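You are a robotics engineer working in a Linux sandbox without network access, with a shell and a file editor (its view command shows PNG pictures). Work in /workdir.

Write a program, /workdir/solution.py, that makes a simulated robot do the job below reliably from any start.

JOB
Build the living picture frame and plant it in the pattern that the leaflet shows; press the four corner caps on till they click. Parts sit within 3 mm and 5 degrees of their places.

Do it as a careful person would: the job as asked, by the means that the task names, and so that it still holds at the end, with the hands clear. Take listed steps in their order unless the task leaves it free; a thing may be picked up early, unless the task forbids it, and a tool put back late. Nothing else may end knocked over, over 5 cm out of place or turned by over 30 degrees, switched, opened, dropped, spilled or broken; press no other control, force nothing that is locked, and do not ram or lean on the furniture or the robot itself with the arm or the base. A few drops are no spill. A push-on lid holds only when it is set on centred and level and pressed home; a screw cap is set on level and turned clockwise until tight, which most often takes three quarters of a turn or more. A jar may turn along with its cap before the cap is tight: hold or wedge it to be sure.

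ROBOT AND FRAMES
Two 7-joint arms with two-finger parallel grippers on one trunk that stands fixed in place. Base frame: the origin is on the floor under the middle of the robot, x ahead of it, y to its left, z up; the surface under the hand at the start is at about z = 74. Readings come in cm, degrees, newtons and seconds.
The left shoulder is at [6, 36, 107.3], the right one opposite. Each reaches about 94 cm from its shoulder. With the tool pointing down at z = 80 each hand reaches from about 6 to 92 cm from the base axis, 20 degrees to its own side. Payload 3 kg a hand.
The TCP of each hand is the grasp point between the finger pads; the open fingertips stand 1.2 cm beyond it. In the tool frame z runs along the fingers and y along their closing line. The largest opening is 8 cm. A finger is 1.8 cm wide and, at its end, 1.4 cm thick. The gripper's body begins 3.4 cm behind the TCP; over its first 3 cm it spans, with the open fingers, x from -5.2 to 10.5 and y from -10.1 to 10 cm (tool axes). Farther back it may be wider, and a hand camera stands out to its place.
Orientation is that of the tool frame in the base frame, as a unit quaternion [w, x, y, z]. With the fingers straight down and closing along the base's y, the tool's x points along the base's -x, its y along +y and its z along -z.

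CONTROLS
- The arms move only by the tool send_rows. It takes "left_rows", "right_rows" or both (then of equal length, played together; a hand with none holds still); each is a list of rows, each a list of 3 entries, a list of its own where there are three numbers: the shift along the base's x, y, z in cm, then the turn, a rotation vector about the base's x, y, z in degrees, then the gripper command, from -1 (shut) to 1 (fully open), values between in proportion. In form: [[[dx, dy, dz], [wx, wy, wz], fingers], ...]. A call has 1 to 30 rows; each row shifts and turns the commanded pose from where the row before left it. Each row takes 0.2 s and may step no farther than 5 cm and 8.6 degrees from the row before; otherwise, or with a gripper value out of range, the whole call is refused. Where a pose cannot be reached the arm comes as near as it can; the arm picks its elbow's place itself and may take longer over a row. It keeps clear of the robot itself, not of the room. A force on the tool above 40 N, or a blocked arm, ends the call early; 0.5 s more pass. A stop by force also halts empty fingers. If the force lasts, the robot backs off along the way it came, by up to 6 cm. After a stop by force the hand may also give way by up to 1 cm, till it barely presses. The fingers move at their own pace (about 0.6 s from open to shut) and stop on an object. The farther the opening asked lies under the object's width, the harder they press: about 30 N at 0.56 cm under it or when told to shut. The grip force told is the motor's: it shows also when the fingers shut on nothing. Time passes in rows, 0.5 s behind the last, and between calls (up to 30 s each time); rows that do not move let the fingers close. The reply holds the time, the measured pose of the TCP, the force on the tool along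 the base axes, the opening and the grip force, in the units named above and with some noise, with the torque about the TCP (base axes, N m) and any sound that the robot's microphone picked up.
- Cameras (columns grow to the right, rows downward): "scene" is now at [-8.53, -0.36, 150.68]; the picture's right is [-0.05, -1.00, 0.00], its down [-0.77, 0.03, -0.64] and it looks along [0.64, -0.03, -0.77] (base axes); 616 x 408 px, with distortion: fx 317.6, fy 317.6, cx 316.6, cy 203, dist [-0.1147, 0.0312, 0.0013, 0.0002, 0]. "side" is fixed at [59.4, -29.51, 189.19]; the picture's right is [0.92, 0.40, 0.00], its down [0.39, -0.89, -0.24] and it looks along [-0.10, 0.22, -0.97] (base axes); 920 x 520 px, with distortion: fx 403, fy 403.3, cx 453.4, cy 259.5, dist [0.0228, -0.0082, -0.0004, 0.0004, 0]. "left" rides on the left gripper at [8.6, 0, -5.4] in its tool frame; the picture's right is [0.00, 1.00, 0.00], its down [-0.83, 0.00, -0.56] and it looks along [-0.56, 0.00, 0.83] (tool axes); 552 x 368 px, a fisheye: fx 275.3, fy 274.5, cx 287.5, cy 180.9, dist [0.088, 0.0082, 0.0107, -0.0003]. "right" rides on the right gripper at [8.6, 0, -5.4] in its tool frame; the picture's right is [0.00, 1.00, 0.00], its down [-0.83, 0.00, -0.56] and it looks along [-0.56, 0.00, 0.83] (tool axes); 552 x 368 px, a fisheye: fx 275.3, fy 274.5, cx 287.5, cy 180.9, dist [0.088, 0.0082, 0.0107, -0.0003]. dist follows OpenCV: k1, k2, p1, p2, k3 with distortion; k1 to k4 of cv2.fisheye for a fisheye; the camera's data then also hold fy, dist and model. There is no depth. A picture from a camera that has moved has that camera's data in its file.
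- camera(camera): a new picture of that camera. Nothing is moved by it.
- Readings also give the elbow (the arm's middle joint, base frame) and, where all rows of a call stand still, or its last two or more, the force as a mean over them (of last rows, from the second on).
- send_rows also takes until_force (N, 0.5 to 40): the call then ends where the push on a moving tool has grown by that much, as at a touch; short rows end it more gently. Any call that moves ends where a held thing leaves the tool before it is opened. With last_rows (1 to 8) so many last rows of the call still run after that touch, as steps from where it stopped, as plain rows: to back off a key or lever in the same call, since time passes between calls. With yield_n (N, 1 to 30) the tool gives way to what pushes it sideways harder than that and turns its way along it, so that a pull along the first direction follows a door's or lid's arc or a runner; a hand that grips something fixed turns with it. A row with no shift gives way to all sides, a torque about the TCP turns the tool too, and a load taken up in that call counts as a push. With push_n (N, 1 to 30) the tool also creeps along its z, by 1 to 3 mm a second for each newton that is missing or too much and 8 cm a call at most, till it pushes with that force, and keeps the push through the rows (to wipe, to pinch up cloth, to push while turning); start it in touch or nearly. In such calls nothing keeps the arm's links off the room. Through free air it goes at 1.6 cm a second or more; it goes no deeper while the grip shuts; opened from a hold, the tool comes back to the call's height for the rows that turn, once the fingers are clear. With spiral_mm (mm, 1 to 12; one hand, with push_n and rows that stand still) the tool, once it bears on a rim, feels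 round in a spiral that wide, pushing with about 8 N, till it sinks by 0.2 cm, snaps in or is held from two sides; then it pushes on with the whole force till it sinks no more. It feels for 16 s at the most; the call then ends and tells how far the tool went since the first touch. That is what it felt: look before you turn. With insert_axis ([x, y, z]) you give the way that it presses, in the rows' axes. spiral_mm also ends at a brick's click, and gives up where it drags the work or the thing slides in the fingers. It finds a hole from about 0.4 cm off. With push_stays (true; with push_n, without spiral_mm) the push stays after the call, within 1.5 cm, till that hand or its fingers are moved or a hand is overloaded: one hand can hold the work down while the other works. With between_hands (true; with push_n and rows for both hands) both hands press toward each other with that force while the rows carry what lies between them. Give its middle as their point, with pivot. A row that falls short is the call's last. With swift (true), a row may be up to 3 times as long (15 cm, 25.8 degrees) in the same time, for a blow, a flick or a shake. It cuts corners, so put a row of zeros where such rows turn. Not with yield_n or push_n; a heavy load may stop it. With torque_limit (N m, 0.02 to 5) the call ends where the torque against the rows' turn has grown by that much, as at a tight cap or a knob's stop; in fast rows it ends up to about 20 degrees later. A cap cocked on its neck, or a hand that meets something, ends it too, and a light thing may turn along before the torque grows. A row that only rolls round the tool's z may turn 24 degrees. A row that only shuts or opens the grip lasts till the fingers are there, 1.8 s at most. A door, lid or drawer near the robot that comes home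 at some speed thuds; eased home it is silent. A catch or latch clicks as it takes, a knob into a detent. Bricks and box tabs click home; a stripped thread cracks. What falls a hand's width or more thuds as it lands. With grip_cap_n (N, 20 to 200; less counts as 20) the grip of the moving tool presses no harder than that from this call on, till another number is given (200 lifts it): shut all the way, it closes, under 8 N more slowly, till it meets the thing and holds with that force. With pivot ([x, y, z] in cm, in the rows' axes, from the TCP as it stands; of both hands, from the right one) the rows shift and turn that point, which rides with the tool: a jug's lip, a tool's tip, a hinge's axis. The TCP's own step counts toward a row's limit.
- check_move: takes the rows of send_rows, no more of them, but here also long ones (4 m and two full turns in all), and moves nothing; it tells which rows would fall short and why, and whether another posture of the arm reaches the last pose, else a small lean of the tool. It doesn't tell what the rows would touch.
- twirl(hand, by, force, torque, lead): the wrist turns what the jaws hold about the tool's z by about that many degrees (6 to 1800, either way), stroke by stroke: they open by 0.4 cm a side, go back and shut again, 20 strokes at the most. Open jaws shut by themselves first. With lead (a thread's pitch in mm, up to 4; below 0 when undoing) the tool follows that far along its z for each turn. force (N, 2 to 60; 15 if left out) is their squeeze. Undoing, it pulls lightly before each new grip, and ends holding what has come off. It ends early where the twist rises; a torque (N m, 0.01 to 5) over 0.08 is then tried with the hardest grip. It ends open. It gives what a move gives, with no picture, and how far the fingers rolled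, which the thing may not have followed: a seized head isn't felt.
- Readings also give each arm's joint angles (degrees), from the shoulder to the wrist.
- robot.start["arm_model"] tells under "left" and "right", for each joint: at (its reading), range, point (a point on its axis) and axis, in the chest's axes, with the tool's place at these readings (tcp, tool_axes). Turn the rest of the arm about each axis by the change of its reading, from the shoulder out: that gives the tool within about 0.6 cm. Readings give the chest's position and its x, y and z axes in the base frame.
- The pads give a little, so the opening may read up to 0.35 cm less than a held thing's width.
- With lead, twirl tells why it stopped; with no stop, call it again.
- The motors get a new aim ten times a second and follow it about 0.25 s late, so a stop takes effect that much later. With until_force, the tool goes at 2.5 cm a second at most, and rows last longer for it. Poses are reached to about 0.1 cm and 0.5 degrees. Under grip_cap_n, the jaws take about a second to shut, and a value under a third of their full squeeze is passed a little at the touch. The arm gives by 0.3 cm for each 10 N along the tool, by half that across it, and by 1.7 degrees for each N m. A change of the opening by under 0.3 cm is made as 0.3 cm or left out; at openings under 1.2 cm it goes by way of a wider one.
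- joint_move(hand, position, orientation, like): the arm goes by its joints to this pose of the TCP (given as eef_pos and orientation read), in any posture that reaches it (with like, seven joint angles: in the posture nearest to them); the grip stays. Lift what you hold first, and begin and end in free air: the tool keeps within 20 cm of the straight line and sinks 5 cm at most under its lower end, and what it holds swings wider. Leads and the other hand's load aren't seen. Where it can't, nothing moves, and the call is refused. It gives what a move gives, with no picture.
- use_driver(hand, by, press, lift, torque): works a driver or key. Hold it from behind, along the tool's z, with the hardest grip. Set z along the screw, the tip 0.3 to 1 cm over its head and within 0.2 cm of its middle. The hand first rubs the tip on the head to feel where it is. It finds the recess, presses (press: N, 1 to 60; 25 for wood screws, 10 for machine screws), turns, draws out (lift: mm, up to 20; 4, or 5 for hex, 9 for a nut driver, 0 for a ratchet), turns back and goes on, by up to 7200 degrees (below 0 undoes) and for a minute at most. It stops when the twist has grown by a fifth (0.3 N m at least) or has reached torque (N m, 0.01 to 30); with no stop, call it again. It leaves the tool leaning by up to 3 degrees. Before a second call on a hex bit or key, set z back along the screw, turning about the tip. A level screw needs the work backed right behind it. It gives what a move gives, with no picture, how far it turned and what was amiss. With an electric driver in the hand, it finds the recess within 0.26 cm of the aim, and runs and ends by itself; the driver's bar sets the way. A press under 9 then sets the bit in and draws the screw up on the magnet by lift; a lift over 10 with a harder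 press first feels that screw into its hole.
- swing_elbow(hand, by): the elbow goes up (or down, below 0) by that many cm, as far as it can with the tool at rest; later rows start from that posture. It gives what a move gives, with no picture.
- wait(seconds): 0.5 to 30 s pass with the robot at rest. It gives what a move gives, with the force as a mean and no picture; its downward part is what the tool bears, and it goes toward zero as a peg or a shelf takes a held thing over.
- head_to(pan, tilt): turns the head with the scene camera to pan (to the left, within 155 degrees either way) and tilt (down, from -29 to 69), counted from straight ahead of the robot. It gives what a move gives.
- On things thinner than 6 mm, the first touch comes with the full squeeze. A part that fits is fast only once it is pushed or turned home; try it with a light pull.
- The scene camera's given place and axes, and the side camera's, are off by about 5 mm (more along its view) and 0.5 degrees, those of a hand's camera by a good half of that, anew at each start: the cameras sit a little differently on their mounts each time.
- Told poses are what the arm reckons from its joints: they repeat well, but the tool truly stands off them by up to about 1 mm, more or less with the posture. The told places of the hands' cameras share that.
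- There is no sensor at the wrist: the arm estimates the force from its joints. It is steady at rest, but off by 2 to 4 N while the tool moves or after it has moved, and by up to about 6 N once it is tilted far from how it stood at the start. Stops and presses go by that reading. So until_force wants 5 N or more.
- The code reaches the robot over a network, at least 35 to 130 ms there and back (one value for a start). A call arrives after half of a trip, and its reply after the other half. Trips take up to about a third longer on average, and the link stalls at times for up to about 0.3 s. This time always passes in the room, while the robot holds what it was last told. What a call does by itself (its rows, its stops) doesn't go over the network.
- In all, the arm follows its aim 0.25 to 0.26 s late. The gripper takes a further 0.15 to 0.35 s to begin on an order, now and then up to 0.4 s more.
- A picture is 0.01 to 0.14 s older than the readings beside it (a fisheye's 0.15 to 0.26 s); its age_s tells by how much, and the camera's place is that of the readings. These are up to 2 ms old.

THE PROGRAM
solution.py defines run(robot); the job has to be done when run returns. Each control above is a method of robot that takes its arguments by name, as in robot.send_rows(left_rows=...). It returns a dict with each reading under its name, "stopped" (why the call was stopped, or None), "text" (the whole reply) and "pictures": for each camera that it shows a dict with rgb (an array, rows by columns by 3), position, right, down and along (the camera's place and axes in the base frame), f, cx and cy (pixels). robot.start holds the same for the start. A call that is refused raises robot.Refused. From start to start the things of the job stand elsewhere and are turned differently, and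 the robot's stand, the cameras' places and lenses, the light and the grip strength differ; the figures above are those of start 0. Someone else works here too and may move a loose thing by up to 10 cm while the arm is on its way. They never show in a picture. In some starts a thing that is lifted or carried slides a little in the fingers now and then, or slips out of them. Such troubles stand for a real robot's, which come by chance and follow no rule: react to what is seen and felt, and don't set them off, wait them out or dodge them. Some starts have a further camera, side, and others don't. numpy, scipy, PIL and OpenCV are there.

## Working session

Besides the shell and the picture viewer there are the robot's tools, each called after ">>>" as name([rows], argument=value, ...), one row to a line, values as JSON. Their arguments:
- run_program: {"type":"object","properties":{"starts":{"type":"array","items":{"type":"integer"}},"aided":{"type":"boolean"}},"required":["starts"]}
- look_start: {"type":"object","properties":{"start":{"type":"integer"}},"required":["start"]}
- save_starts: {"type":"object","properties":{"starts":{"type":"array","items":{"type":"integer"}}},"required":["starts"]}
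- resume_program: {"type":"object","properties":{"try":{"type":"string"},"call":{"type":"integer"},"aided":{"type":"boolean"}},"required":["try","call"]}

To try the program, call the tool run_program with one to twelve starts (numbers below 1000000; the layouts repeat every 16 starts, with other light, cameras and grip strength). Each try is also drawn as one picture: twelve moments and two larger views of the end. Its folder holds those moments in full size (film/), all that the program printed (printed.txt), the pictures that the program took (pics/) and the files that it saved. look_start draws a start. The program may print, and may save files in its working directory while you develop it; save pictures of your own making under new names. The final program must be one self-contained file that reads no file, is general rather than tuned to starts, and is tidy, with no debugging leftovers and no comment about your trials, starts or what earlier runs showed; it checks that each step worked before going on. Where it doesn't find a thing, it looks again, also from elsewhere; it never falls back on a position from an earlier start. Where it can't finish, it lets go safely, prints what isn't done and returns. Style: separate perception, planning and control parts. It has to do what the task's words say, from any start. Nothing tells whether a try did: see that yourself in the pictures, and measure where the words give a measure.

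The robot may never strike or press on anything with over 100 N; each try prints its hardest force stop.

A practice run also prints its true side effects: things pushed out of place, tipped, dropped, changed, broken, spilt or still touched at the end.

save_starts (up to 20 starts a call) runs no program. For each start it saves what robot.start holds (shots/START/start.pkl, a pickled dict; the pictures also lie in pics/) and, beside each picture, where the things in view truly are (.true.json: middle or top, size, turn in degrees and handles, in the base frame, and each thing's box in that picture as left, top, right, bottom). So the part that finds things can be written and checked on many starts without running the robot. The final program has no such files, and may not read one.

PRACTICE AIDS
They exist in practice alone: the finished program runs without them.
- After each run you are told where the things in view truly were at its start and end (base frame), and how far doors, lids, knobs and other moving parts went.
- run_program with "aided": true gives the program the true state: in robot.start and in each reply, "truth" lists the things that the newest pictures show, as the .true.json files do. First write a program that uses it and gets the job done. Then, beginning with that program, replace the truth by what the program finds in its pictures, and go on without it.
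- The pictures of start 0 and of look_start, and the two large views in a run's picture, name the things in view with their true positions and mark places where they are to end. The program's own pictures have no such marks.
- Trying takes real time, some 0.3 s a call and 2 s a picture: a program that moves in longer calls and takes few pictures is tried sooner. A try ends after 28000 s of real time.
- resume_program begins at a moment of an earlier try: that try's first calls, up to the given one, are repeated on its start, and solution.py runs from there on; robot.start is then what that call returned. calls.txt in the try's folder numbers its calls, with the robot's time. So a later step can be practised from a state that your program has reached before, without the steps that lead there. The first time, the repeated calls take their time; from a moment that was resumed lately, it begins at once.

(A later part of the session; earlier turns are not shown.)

View /workdir/pics/m0.png

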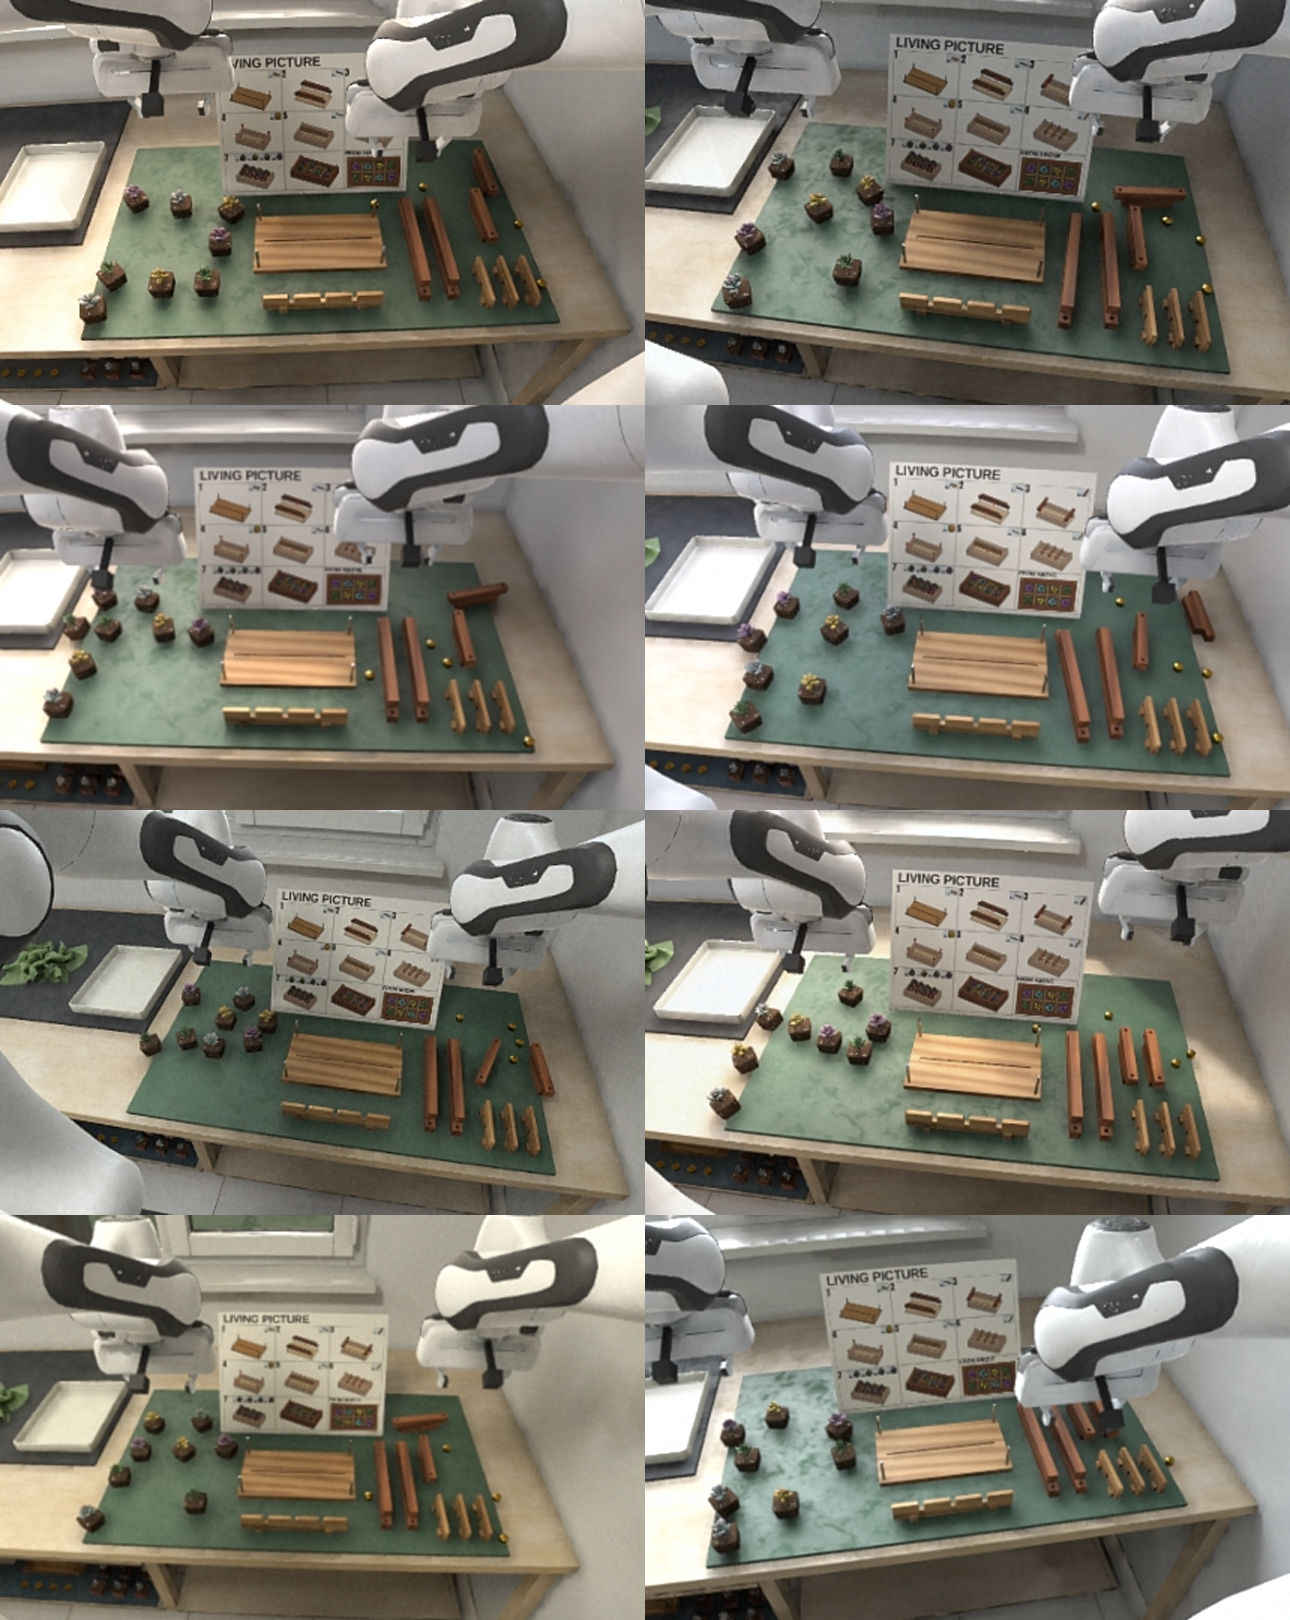

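View /workdir/pics/m1.png

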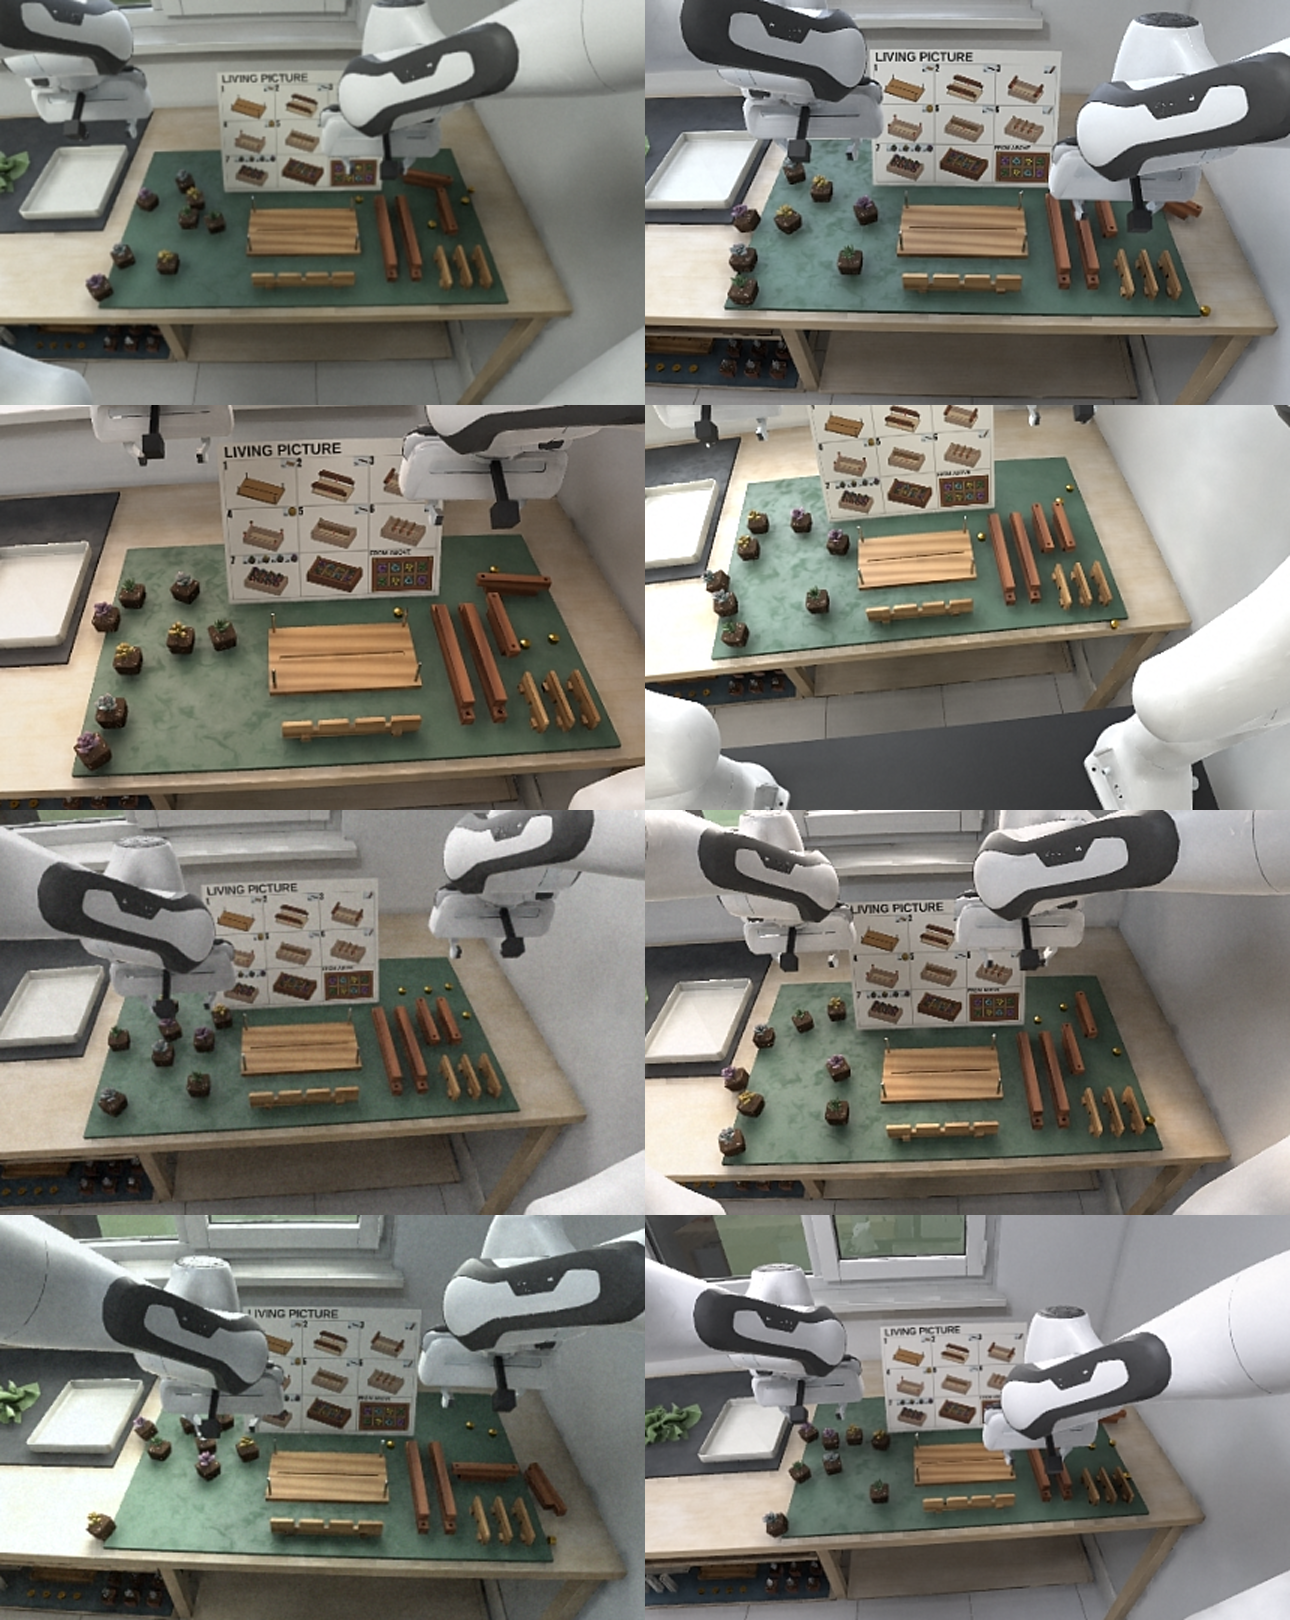

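```bash
cd /workdir; python3 -c "
import json,pickle,glob
names=set()
for s in range(16):
    for c in ['scene','left','right','side']:
        t=json.load(open(f'shots/{s}/pics/000_{c}.true.json'))['things']
        for x in t:
            names.add(x['name'])
            if c=='scene' and (x['tilt']!=0 or abs(x['foot_top_z'][0]-74.9)>0.05): print(s,x)
print(names)
"
```

```text
2 {'name': 'houseleek plug', 'centre': [69.4, 52.6, 77.3], 'size': [4.6, 4.6, 5.7], 'yaw': -4.0, 'tilt': 17, 'foot_top_z': [73.9, 80.7], 'box': [151, 169, 170, 187]}
3 {'name': 'short frame side', 'centre': [76.5, -47.4, 75.0], 'size': [14.8, 2.0, 4.0], 'yaw': -178.0, 'tilt': 90, 'foot_top_z': [74.0, 76.0], 'box': [467, 154, 490, 188]}
3 {'name': 'purple echeveria plug', 'centre': [58.7, 47.8, 77.4], 'size': [4.6, 4.6, 5.8], 'yaw': -109.0, 'tilt': 15, 'foot_top_z': [73.9, 80.9], 'box': [171, 176, 192, 196]}
4 {'name': 'houseleek plug', 'centre': [54.5, 52.3, 77.4], 'size': [4.6, 4.6, 5.7], 'yaw': -151.0, 'tilt': 14, 'foot_top_z': [73.8, 81.0], 'box': [202, 178, 218, 195]}
5 {'name': 'blue echeveria plug', 'centre': [45.4, 51.9, 77.5], 'size': [4.6, 4.6, 5.8], 'yaw': 142.0, 'tilt': 16, 'foot_top_z': [73.8, 81.2], 'box': [151, 214, 175, 237]}
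5 {'name': 'golden sedum plug', 'centre': [57.1, 52.6, 77.5], 'size': [4.6, 4.6, 6.0], 'yaw': -57.0, 'tilt': 13, 'foot_top_z': [73.9, 81.1], 'box': [167, 186, 186, 207]}
5 {'name': 'blue echeveria plug', 'centre': [69.8, 52.2, 77.5], 'size': [4.6, 4.6, 5.8], 'yaw': -110.0, 'tilt': 16, 'foot_top_z': [73.8, 81.1], 'box': [183, 158, 203, 178]}
9 {'name': 'short frame side', 'centre': [81.6, -45.2, 76.8], 'size': [14.8, 2.0, 4.0], 'yaw': -120.0, 'tilt': 9, 'foot_top_z': [73.7, 79.9], 'box': [445, 163, 482, 177]}
9 {'name': 'purple echeveria plug', 'centre': [73.8, 47.7, 77.3], 'size': [4.6, 4.6, 5.8], 'yaw': 83.0, 'tilt': 18, 'foot_top_z': [73.9, 80.8], 'box': [168, 166, 188, 185]}
11 {'name': 'blue echeveria plug', 'centre': [55.4, 47.0, 77.4], 'size': [4.6, 4.6, 5.8], 'yaw': -177.0, 'tilt': 22, 'foot_top_z': [73.8, 81.1], 'box': [147, 138, 167, 156]}
13 {'name': 'purple echeveria plug', 'centre': [51.7, 47.8, 77.3], 'size': [4.6, 4.6, 5.8], 'yaw': -85.0, 'tilt': 16, 'foot_top_z': [73.9, 80.7], 'box': [161, 200, 180, 218]}
14 {'name': 'short frame side', 'centre': [65.4, -47.8, 75.0], 'size': [14.8, 2.0, 4.0], 'yaw': -171.0, 'tilt': 90, 'foot_top_z': [74.0, 76.0], 'box': [459, 195, 488, 231]}
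14 {'name': 'golden sedum plug', 'centre': [49.9, 46.9, 77.6], 'size': [4.6, 4.6, 6.0], 'yaw': -117.0, 'tilt': 17, 'foot_top_z': [73.8, 81.4], 'box': [167, 227, 188, 247]}
14 {'name': 'purple echeveria plug', 'centre': [80.9, 46.5, 77.6], 'size': [4.6, 4.6, 5.8], 'yaw': 137.0, 'tilt': 20, 'foot_top_z': [73.8, 81.5], 'box': [199, 164, 216, 181]}
15 {'name': 'blue echeveria plug', 'centre': [53.3, 36.9, 77.5], 'size': [4.6, 4.6, 5.8], 'yaw': 106.0, 'tilt': 20, 'foot_top_z': [73.8, 81.2], 'box': [188, 227, 205, 246]}
{'golden sedum plug', 'short frame side', 'short divider', 'long frame side', 'purple echeveria plug', 'houseleek plug', 'blue echeveria plug', 'long divider'}
```

```bash
mkdir -p /workdir/dev && cd /workdir && cat > dev/exlib.py <<'EOF'
import numpy as np, pickle, time
from scipy.spatial.transform import Rotation as Rot
DOWN = np.diag([-1.0, 1.0, -1.0])
CAM_P = np.array([8.6, 0, -5.4])
CAM_R = np.array([[0, 1, 0], [-0.8274, 0, -0.5615], [-0.5615, 0, 0.8274]]).T
def rot(axis, deg):
    a = np.array(axis, float); return Rot.from_rotvec(a / np.linalg.norm(a) * np.radians(deg)).as_matrix()
def q2R(q): return Rot.from_quat([q[1], q[2], q[3], q[0]]).as_matrix()
def R2q(R):
    q = Rot.from_matrix(R).as_quat(); return [q[3], q[0], q[1], q[2]]
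def down(yaw=0, pitch=0): return rot([0,0,1], yaw) @ rot([0,1,0], pitch) @ DOWN
class X:
    def __init__(s, robot):
        s.r = robot; s.last = robot.start; s.grip = {h: min(1, s.last[h+'_grip_width']/4-1) for h in ('left','right')}; s.n = 0
    def pose(s, h): return np.array(s.last[h+'_eef_pos']), q2R(s.last[h+'_orientation'])
    def rows(s, h, rows, **kw):
        s.last = s.r.send_rows(**{h+'_rows': rows}, **kw); return s.last
    def move(s, h, p, R=None, step=4.0, turn=8.0, grip=None, **kw):
        p0, R0 = s.pose(h)
        if R is None: R = R0
        if grip is not None: s.grip[h] = grip
        d = np.array(p, float) - p0; w = np.degrees(Rot.from_matrix(R @ R0.T).as_rotvec())
        n = max(1, int(np.ceil(max(np.linalg.norm(d)/step, np.linalg.norm(w)/turn))))
        rows = [[(d/n).tolist(), (w/n).tolist(), s.grip[h]]]*n
        for i in range(0, n, 30):
            r = s.rows(h, rows[i:i+30], **kw)
            if r['stopped']: print('STOP', r['stopped']); break
        p1, R1 = s.pose(h)
        print(h, 'moved', np.round(p,2), 'err', np.round(p1-p,3), np.round(np.degrees(Rot.from_matrix(R1@R.T).as_rotvec()),2), 'F', r[h+'_ft_force'], 'w', r[h+'_grip_width'], 'pics', list(r.get('pictures',{})), 't', r['time'])
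        return r
    def width(s, h, w, **kw):
        s.grip[h] = float(np.clip(w/4-1, -1, 1)); r = s.rows(h, [[[0,0,0],[0,0,0],s.grip[h]]], **kw)
        print(h, 'grip', w, r[h+'_grip_width'], r[h+'_grip_force']); return r
    def snap(s, cam, name=None):
        r = s.r.camera(camera=cam); s.last = r
        pickle.dump(r, open('%s.pkl' % (name or 'snap%03d' % s.n), 'wb')); s.n += 1
        return r['pictures'][cam]
    def look(s, h, target, dist, yaw=0, pitch=0, name=None):
        R = down(yaw, pitch); along = R @ CAM_R[:, 2]
        p = np.array(target) - along*dist - R @ CAM_P
        s.move(h, p, R); return s.snap(h, name)
EOF
cat > dev/ex1.py <<'EOF'
def run(robot):
    x = X(robot)
    r = x.move('left', [50, 35, 105], down())
    print(r['text']); print(list(r))
    x.move('right', [50, -10, 105], down())
    x.look('right', [76, -4.5, 86], 26, 0, -10)
    x.look('right', [73, -13, 81], 17, 0, -10)
    x.look('right', [73, 3, 81], 17, 0, -10)
    x.look('right', [76, -12, 88], 17, 0, -10)
    x.look('right', [76, 2, 88], 17, 0, -10)
    x.move('right', [55, -4.5, 100], down())
    x.look('right', [55, -4.5, 76], 24, 0, 20)
    x.look('right', [50, -15, 78], 16, 0, 0)
    x.look('right', [42, -4.5, 77], 19, 0, 0)
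    x.move('right', [45, -20, 95], down())
    x.look('right', [44, -27, 77], 17, 0, 0)
    x.look('right', [44, -40, 77], 17, 0, 0)
    x.look('right', [44, -36, 77], 17, -60, 0)
    x.look('right', [62, -40, 77], 18, -60, 0)
    x.look('right', [70, -40, 77], 25, 0, 10)
    x.look('left', [47, 22, 78], 17, 0, 0)
    x.look('left', [60, 17, 78], 20, 0, 10)
    x.look('left', [68, 30, 78], 18, 0, 10)
    x.snap('scene')
EOF
cat dev/exlib.py dev/ex1.py > solution.py
```

```text
(no output)
```

>>> run_program(starts=[0], aided=true)

```text
start 0: the program crashed; ended at 4 s after 4 calls; force stops 0; side effects: none; picture: runs/003_start0/film.png
truly, at the start (base frame, cm): long frame side middle [55.0, -24.0, 76.9], turned 0.0 degrees; short frame side middle [75.6, -44.7, 76.9], turned 178.0 degrees; long frame side middle [55.0, -29.5, 76.9], turned 0.0 degrees; short frame side middle [61.5, -40.2, 76.9], turned 0.0 degrees; long divider middle [41.5, -4.5, 76.8], turned -90.0 degrees; short divider middle [44.5, -36.0, 76.6], turned 0.0 degrees; short divider middle [44.5, -40.5, 76.6], turned 0.0 degrees; short divider middle [44.5, -45.0, 76.6], turned 0.0 degrees; purple echeveria plug middle [56.4, 15.6, 77.8], turned 93.0 degrees; blue echeveria plug middle [41.2, 38.5, 77.8], turned 105.0 degrees; golden sedum plug middle [65.8, 14.0, 77.9], turned 136.0 degrees; houseleek plug middle [46.5, 17.4, 77.8], turned -90.0 degrees; houseleek plug middle [48.9, 36.6, 77.8], turned 134.0 degrees; golden sedum plug middle [46.5, 26.2, 77.9], turned -90.0 degrees; blue echeveria plug middle [67.9, 25.2, 77.8], turned -173.0 degrees; purple echeveria plug middle [70.2, 35.8, 77.8], turned 38.0 degrees
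truly, at the end (base frame, cm): long frame side middle [55.0, -24.0, 76.9], turned 0.0 degrees; short frame side middle [75.6, -44.7, 76.9], turned 178.0 degrees; long frame side middle [55.0, -29.5, 76.9], turned 0.0 degrees; short frame side middle [61.5, -40.2, 76.9], turned 0.0 degrees; long divider middle [41.5, -4.5, 76.8], turned -90.0 degrees; short divider middle [44.5, -36.0, 76.6], turned 0.0 degrees; short divider middle [44.5, -40.5, 76.6], turned 0.0 degrees; short divider middle [44.5, -45.0, 76.6], turned 0.0 degrees; purple echeveria plug middle [56.4, 15.6, 77.8], turned 93.0 degrees; blue echeveria plug middle [41.2, 38.5, 77.8], turned 105.0 degrees; golden sedum plug middle [65.8, 14.0, 77.9], turned 136.0 degrees; houseleek plug middle [46.5, 17.4, 77.8], turned -90.0 degrees; houseleek plug middle [48.9, 36.6, 77.8], turned 134.0 degrees; golden sedum plug middle [46.5, 26.2, 77.9], turned -90.0 degrees; blue echeveria plug middle [67.9, 25.2, 77.8], turned -173.0 degrees; purple echeveria plug middle [70.2, 35.8, 77.8], turned 38.0 degrees
left moved [ 50  35 105] err [-0.02 -0.05  0.04] [-0.23 -0.11  0.  ] F [0.8, -1.1, 1.1] w 8.0 pics [] t 1.6
time: 1.6
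left_eef_pos: [49.98, 34.95, 105.04]
left_orientation: [0.001, 0.0, 1.0, -0.002]
left_ft_force: [0.8, -1.1, 1.1]
left_moment: [0.22, 0.18, -0.1]
left_grip_width: 8.0
left_grip_force: 0.0
left_joint angles: [5.7, -17.3, -4.2, 140.5, -1.3, 56.6, 2.4]
left_elbow: [4.59, 36.68, 139.88]
right_eef_pos: [52.82, -18.14, 102.58]
right_orientation: [0.0, 0.0, 1.0, 0.0]
right_ft_force: [-0.2, 0.6, 0.0]
right_moment: [-0.06, 0.09, -0.05]
right_grip_width: 8.0
right_grip_force: 0.1
right_joint angles: [15.7, -4.9, 5.1, 131.3, 0.6, 53.5, 20.4]
right_elbow: [11.11, -33.78, 139.49]
left joints allow a turn about the tool's z of: [220.0, -120.0]
chest position: [-0.0, -0.01, 107.31]
chest axes: [[1.0, 0.0, -0.0001], [0.0, 1.0, 0.0002], [0.0001, -0.0002, 1.0]]
head pan, tilt: [-2.6, 50.5]
['stopped', 'text', 'time', 'left_eef_pos', 'left_orientation', 'left_ft_force', 'left_moment', 'left_grip_width', 'left_grip_force', 'left_joint angles', 'left_elbow', 'right_eef_pos', 'right_orientation', 'right_ft_force', 'right_moment', 'right_grip_width', 'right_grip_force', 'right_joint angles', 'right_elbow', "left joints allow a turn about the tool's z of", 'chest position', 'chest axes', 'head pan, tilt', 'truth', 'pictures']
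right moved [ 50 -10 105] err [0.   0.08 0.07] [-0.11 -0.11  0.  ] F [-0.5, -1.5, 1.1] w 8.0 pics [] t 2.8
right moved [ 67.29  -4.5  100.83] err [-0.034 -0.12  -0.006] [ 0.25  0.48 -0.21] F [-1.8, -0.2, -0.3] w 8.0 pics [] t 4.3
Traceback (most recent call last):
  File "solution.py", line 48, in run
    x.look('right', [73, -13, 81], 17, 0, -10)
    ~~~~~~^^^^^^^^^^^^^^^^^^^^^^^^^^^^^^^^^^^^
  File "solution.py", line 41, in look
    s.move(h, p, R); return s.snap(h, name)
    ~~~~~~^^^^^^^^^
  File "solution.py", line 19, in move
    p0, R0 = s.pose(h)
             ~~~~~~^^^
  File "solution.py", line 15, in pose
    def pose(s, h): return np.array(s.last[h+'_eef_pos']), q2R(s.last[h+'_orientation'])
                                    ~~~~~~^^^^^^^^^^^^^^
KeyError: 'right_eef_pos'
```

```bash
cd /workdir && sed -i 's/r = s.r.camera(camera=cam); s.last = r/r = s.r.camera(camera=cam); r["last"] = {k: v for k, v in s.last.items() if k != "pictures"}/' dev/exlib.py && cat dev/exlib.py dev/ex1.py > solution.py; ls -R runs/003_start0; cat runs/003_start0/calls.txt; python3 -c "
import pickle,glob
d=pickle.load(open(glob.glob('runs/003_start0/**/snap000.pkl',recursive=True)[0],'rb')); print(list(d)); print(d['text']); print(d['truth'])"
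```

```text
runs/003_start0:
calls.txt
film
film.png
pics
printed.txt
snap000.pkl
solution.py

runs/003_start0/film:
00_0s.png
01_0s.png
02_0s.png
03_0s.png
04_0s.png
05_0s.png
06_4s.png
07_4s.png
08_4s.png
09_4s.png
10_4s.png
11_4s.png

runs/003_start0/pics:
000_left.json
000_left.png
000_right.json
000_right.png
000_scene.json
000_scene.png
000_side.json
000_side.png
004_right.json
004_right.png
1 1.6 s send_rows
2 2.8 s send_rows
3 4.3 s send_rows
4 4.4 s camera
['stopped', 'text', 'taken', 'truth', 'pictures']
taken
[{'name': 'long frame side', 'centre': [55.0, -24.0, 76.9], 'size': [26.4, 2.0, 4.0], 'yaw': 0.0, 'tilt': 0, 'foot_top_z': [74.9, 78.9]}, {'name': 'short frame side', 'centre': [75.6, -44.7, 76.9], 'size': [14.8, 2.0, 4.0], 'yaw': 178.0, 'tilt': 0, 'foot_top_z': [74.9, 78.9]}, {'name': 'long frame side', 'centre': [55.0, -29.5, 76.9], 'size': [26.4, 2.0, 4.0], 'yaw': 0.0, 'tilt': 0, 'foot_top_z': [74.9, 78.9]}, {'name': 'short frame side', 'centre': [61.5, -40.2, 76.9], 'size': [14.8, 2.0, 4.0], 'yaw': 0.0, 'tilt': 0, 'foot_top_z': [74.9, 78.9]}, {'name': 'long divider', 'centre': [41.5, -4.5, 76.8], 'size': [22.3, 0.8, 3.8], 'yaw': -90.0, 'tilt': 0, 'foot_top_z': [74.9, 78.7]}, {'name': 'short divider', 'centre': [44.5, -36.0, 76.6], 'size': [10.6, 0.8, 3.4], 'yaw': 0.0, 'tilt': 0, 'foot_top_z': [74.9, 78.3]}, {'name': 'short divider', 'centre': [44.5, -40.5, 76.6], 'size': [10.6, 0.8, 3.4], 'yaw': 0.0, 'tilt': 0, 'foot_top_z': [74.9, 78.3]}, {'name': 'short divider', 'centre': [44.5, -45.0, 76.6], 'size': [10.6, 0.8, 3.4], 'yaw': 0.0, 'tilt': 0, 'foot_top_z': [74.9, 78.3]}, {'name': 'purple echeveria plug', 'centre': [56.4, 15.6, 77.8], 'size': [4.6, 4.6, 5.8], 'yaw': 93.0, 'tilt': 0, 'foot_top_z': [74.9, 80.7]}, {'name': 'blue echeveria plug', 'centre':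 [41.2, 38.5, 77.8], 'size': [4.6, 4.6, 5.8], 'yaw': 105.0, 'tilt': 0, 'foot_top_z': [74.9, 80.7]}, {'name': 'golden sedum plug', 'centre': [65.8, 14.0, 77.9], 'size': [4.6, 4.6, 6.0], 'yaw': 136.0, 'tilt': 0, 'foot_top_z': [74.9, 80.9]}, {'name': 'houseleek plug', 'centre': [46.5, 17.4, 77.8], 'size': [4.6, 4.6, 5.7], 'yaw': -90.0, 'tilt': 0, 'foot_top_z': [74.9, 80.6]}, {'name': 'houseleek plug', 'centre': [48.9, 36.6, 77.8], 'size': [4.6, 4.6, 5.7], 'yaw': 134.0, 'tilt': 0, 'foot_top_z': [74.9, 80.6]}, {'name': 'golden sedum plug', 'centre': [46.5, 26.2, 77.9], 'size': [4.6, 4.6, 6.0], 'yaw': -90.0, 'tilt': 0, 'foot_top_z': [74.9, 80.9]}, {'name': 'blue echeveria plug', 'centre': [67.9, 25.2, 77.8], 'size': [4.6, 4.6, 5.8], 'yaw': -173.0, 'tilt': 0, 'foot_top_z': [74.9, 80.7]}, {'name': 'purple echeveria plug', 'centre': [70.2, 35.8, 77.8], 'size': [4.6, 4.6, 5.8], 'yaw': 38.0, 'tilt': 0, 'foot_top_z': [74.9, 80.7]}]
```

>>> run_program(starts=[0], aided=true)

```text
start 0: the program ran to its end; ended at 36 s after 37 calls; force stops 0; side effects: none; picture: runs/004_start0/film.png
truly, at the start (base frame, cm): long frame side middle [55.0, -24.0, 76.9], turned 0.0 degrees; short frame side middle [75.6, -44.7, 76.9], turned 178.0 degrees; long frame side middle [55.0, -29.5, 76.9], turned 0.0 degrees; short frame side middle [61.5, -40.2, 76.9], turned 0.0 degrees; long divider middle [41.5, -4.5, 76.8], turned -90.0 degrees; short divider middle [44.5, -36.0, 76.6], turned 0.0 degrees; short divider middle [44.5, -40.5, 76.6], turned 0.0 degrees; short divider middle [44.5, -45.0, 76.6], turned 0.0 degrees; purple echeveria plug middle [56.4, 15.6, 77.8], turned 93.0 degrees; blue echeveria plug middle [41.2, 38.5, 77.8], turned 105.0 degrees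; golden sedum plug middle [65.8, 14.0, 77.9], turned 136.0 degrees; houseleek plug middle [46.5, 17.4, 77.8], turned -90.0 degrees; houseleek plug middle [48.9, 36.6, 77.8], turned 134.0 degrees; golden sedum plug middle [46.5, 26.2, 77.9], turned -90.0 degrees; blue echeveria plug middle [67.9, 25.2, 77.8], turned -173.0 degrees; purple echeveria plug middle [70.2, 35.8, 77.8], turned 38.0 degrees
truly, at the end (base frame, cm): long frame side middle [55.0, -24.0, 76.9], turned 0.0 degrees; short frame side middle [75.6, -44.7, 76.9], turned 178.0 degrees; long frame side middle [55.0, -29.5, 76.9], turned 0.0 degrees; short frame side middle [61.5, -40.2, 76.9], turned 0.0 degrees; long divider middle [41.5, -4.5, 76.8], turned -90.0 degrees; short divider middle [44.5, -36.0, 76.6], turned 0.0 degrees; short divider middle [44.5, -40.5, 76.6], turned 0.0 degrees; short divider middle [44.5, -45.0, 76.6], turned 0.0 degrees; purple echeveria plug middle [56.4, 15.6, 77.8], turned 93.0 degrees; blue echeveria plug middle [41.2, 38.5, 77.8], turned 105.0 degrees; golden sedum plug middle [65.8, 14.0, 77.9], turned 136.0 degrees; houseleek plug middle [46.5, 17.4, 77.8], turned -90.0 degrees; houseleek plug middle [48.9, 36.6, 77.8], turned 134.0 degrees; golden sedum plug middle [46.5, 26.2, 77.9], turned -90.0 degrees; blue echeveria plug middle [67.9, 25.2, 77.8], turned -173.0 degrees; purple echeveria plug middle [70.2, 35.8, 77.8], turned 38.0 degrees
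ntation', 'right_ft_force', 'right_moment', 'right_grip_width', 'right_grip_force', 'right_joint angles', 'right_elbow', "left joints allow a turn about the tool's z of", 'chest position', 'chest axes', 'head pan, tilt', 'truth', 'pictures']
right moved [ 50 -10 105] err [ 0.01 -0.02  0.01] [-0.11 -0.11  0.  ] F [-0.6, -1.1, 1.2] w 8.0 pics [] t 2.7
right moved [ 67.29  -4.5  100.83] err [-0.014 -0.09   0.104] [ 0.24  0.24 -0.09] F [-0.4, -0.5, -1.0] w 8.0 pics [] t 5.0
right moved [ 70.56 -13.    89.37] err [ 0.016  0.17  -0.16 ] [-0.01 -0.1   0.11] F [-0.4, -0.1, 0.7] w 8.0 pics [] t 7.2
right moved [70.56  3.   89.37] err [ 0.026  0.01  -0.03 ] [-0.12 -0.1   0.1 ] F [-0.2, 0.5, -0.2] w 8.0 pics [] t 8.7
right moved [ 73.56 -12.    96.37] err [-0.044  0.06   0.09 ] [-0.12 -0.1   0.1 ] F [0.5, 0.8, -0.2] w 8.0 pics [] t 10.3
right moved [73.56  2.   96.37] err [ 0.016 -0.07   0.07 ] [-0.32  0.13 -0.26] F [-0.5, 0.3, 0.9] w 8.0 pics [] t 11.8
right moved [ 55.   -4.5 100. ] err [-0.12  0.   -0.01] [0.34 0.   0.  ] F [0.0, -0.3, 0.6] w 8.0 pics [] t 13.6
right moved [55.36 -4.5  91.25] err [ 0.027 -0.05  -0.033] [-0.13  0.04 -0.09] F [-0.4, 0.4, 0.3] w 8.0 pics [] t 15.6
right moved [ 49.62 -15.    85.84] err [0.004 0.05  0.082] [ 0.23 -0.34  0.11] F [-0.1, -0.1, -0.4] w 8.0 pics [] t 17.0
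right moved [39.93 -4.5  87.32] err [ 0.069 -0.02  -0.061] [ 0.    0.23 -0.11] F [1.3, -2.0, -0.2] w 8.0 pics [] t 19.1
right moved [ 45 -20  95] err [ 0.05  0.02 -0.04] [-0.11  0.23 -0.11] F [0.1, -0.5, 0.5] w 8.0 pics [] t 21.5
right moved [ 43.05 -27.    85.67] err [-0.064 -0.02  -0.026] [ 0.11 -0.23  0.11] F [-0.3, 1.0, 0.5] w 8.0 pics [] t 22.7
right moved [ 43.05 -40.    85.67] err [ 0.006 -0.01   0.064] [ 0.23 -0.34  0.23] F [-0.4, 1.4, -0.2] w 8.0 pics [] t 24.1
right moved [ 43.53 -35.18  85.67] err [ 0.083 -0.039 -0.056] [ 0.19  0.55 -0.26] F [-0.7, -0.2, 1.0] w 8.0 pics [] t 27.1
right moved [ 61.25 -38.69  86.49] err [-0.017 -0.015 -0.023] [0.13 0.45 0.25] F [-1.1, -0.2, 0.5] w 8.0 pics [] t 28.7
right moved [ 67.3 -40.   93. ] err [-0.009  0.     0.133] [ 0.57 -0.6  -0.05] F [-1.5, 0.4, -1.1] w 8.0 pics [] t 31.0
left moved [46.05 22.   86.67] err [ 0.006  0.03  -0.026] [0.11 0.   0.11] F [2.4, -0.6, 1.0] w 8.0 pics [] t 32.8
left moved [59.35 17.   89.44] err [-0.016  0.07   0.035] [-0.24  0.33 -0.09] F [-0.2, -1.9, 1.0] w 8.0 pics [] t 34.2
left moved [68.16 30.   87.61] err [-0.004 -0.11   0.069] [ 0.09 -0.24 -0.24] F [1.7, -1.4, 1.0] w 8.0 pics [] t 35.6
```

```bash
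cd /workdir && cat > dev/mont.py <<'EOF'
import sys, pickle, cv2, numpy as np
def load(f):
    if f.endswith('.pkl'):
        d = pickle.load(open(f,'rb')); p = list(d['pictures'].values())[0]; return p['rgb'][:,:,::-1].copy()
    return cv2.imread(f)
def mont(files, out, cols=2, scale=1.0, flip=True):
    ims = [load(f) if isinstance(f,str) else f for f in files]
    ims = [cv2.resize(im[::-1,::-1] if flip else im, None, fx=scale, fy=scale, interpolation=cv2.INTER_CUBIC) for im in ims]
    H = max(i.shape[0] for i in ims); W = max(i.shape[1] for i in ims)
    ims = [cv2.copyMakeBorder(i,0,H-i.shape[0],0,W-i.shape[1],0) for i in ims]
    while len(ims) % cols: ims.append(np.zeros_like(ims[0]))
    cv2.imwrite(out, np.vstack([np.hstack(ims[i:i+cols]) for i in range(0,len(ims),cols)]))
if __name__ == '__main__':
    mont(sys.argv[5:], sys.argv[1], int(sys.argv[2]), float(sys.argv[3]), sys.argv[4]=='f')
EOF
R=runs/004_start0; python3 dev/mont.py pics/a.png 2 1.5 f $R/snap00{1,2,3,4}.pkl; python3 dev/mont.py pics/b.png 1 2 f $R/snap000.pkl
```

```text
(no output)
```

View /workdir/pics/a.png

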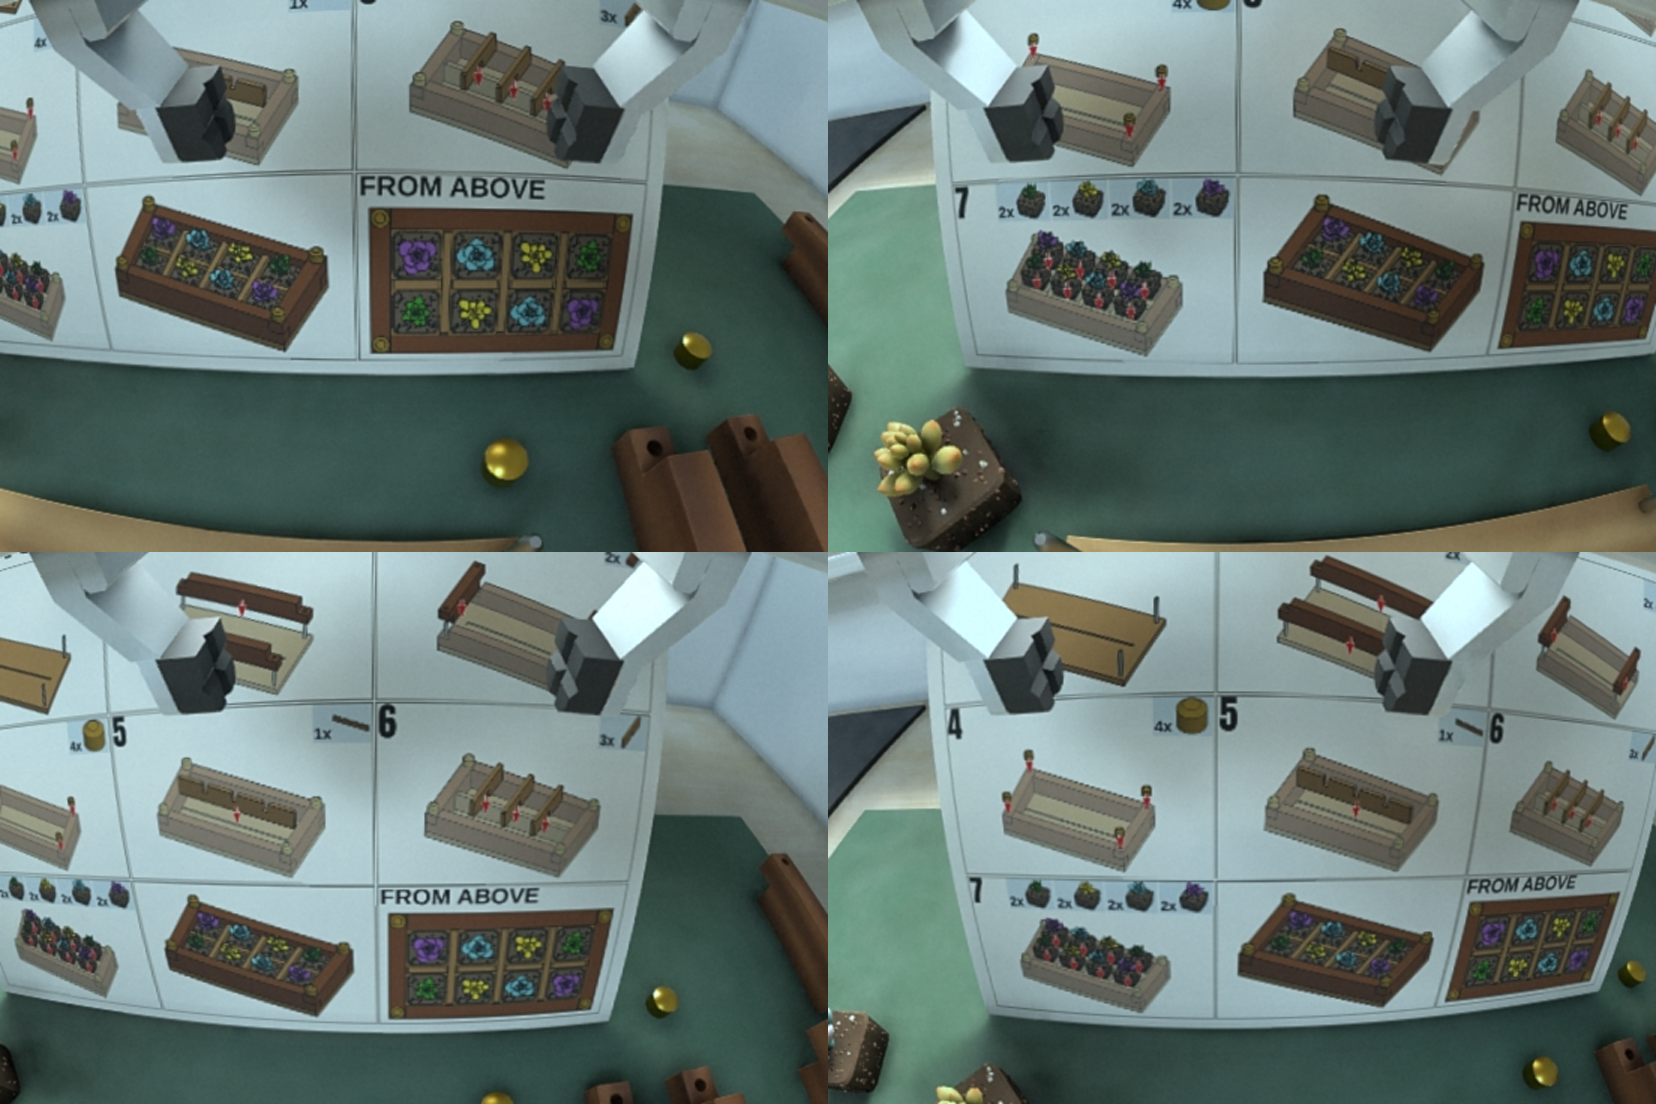

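View /workdir/pics/b.png

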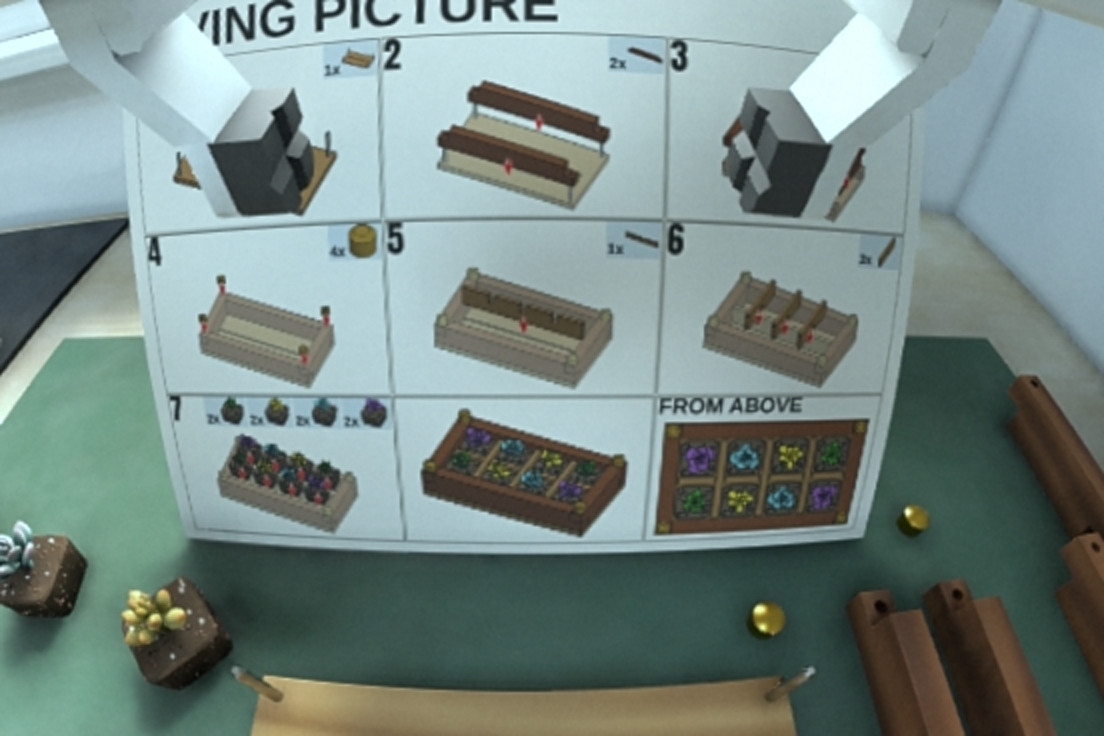

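```bash
cd /workdir; R=runs/004_start0; python3 dev/mont.py pics/a.png 2 1.5 f $R/snap00{5,6,7,8}.pkl;  python3 dev/mont.py pics/b.png 2 1.5 f $R/snap0{09,10,11,12}.pkl; python3 dev/mont.py pics/c.png 2 1.5 f $R/snap0{13,14,15}.pkl
```

```text
(no output)
```

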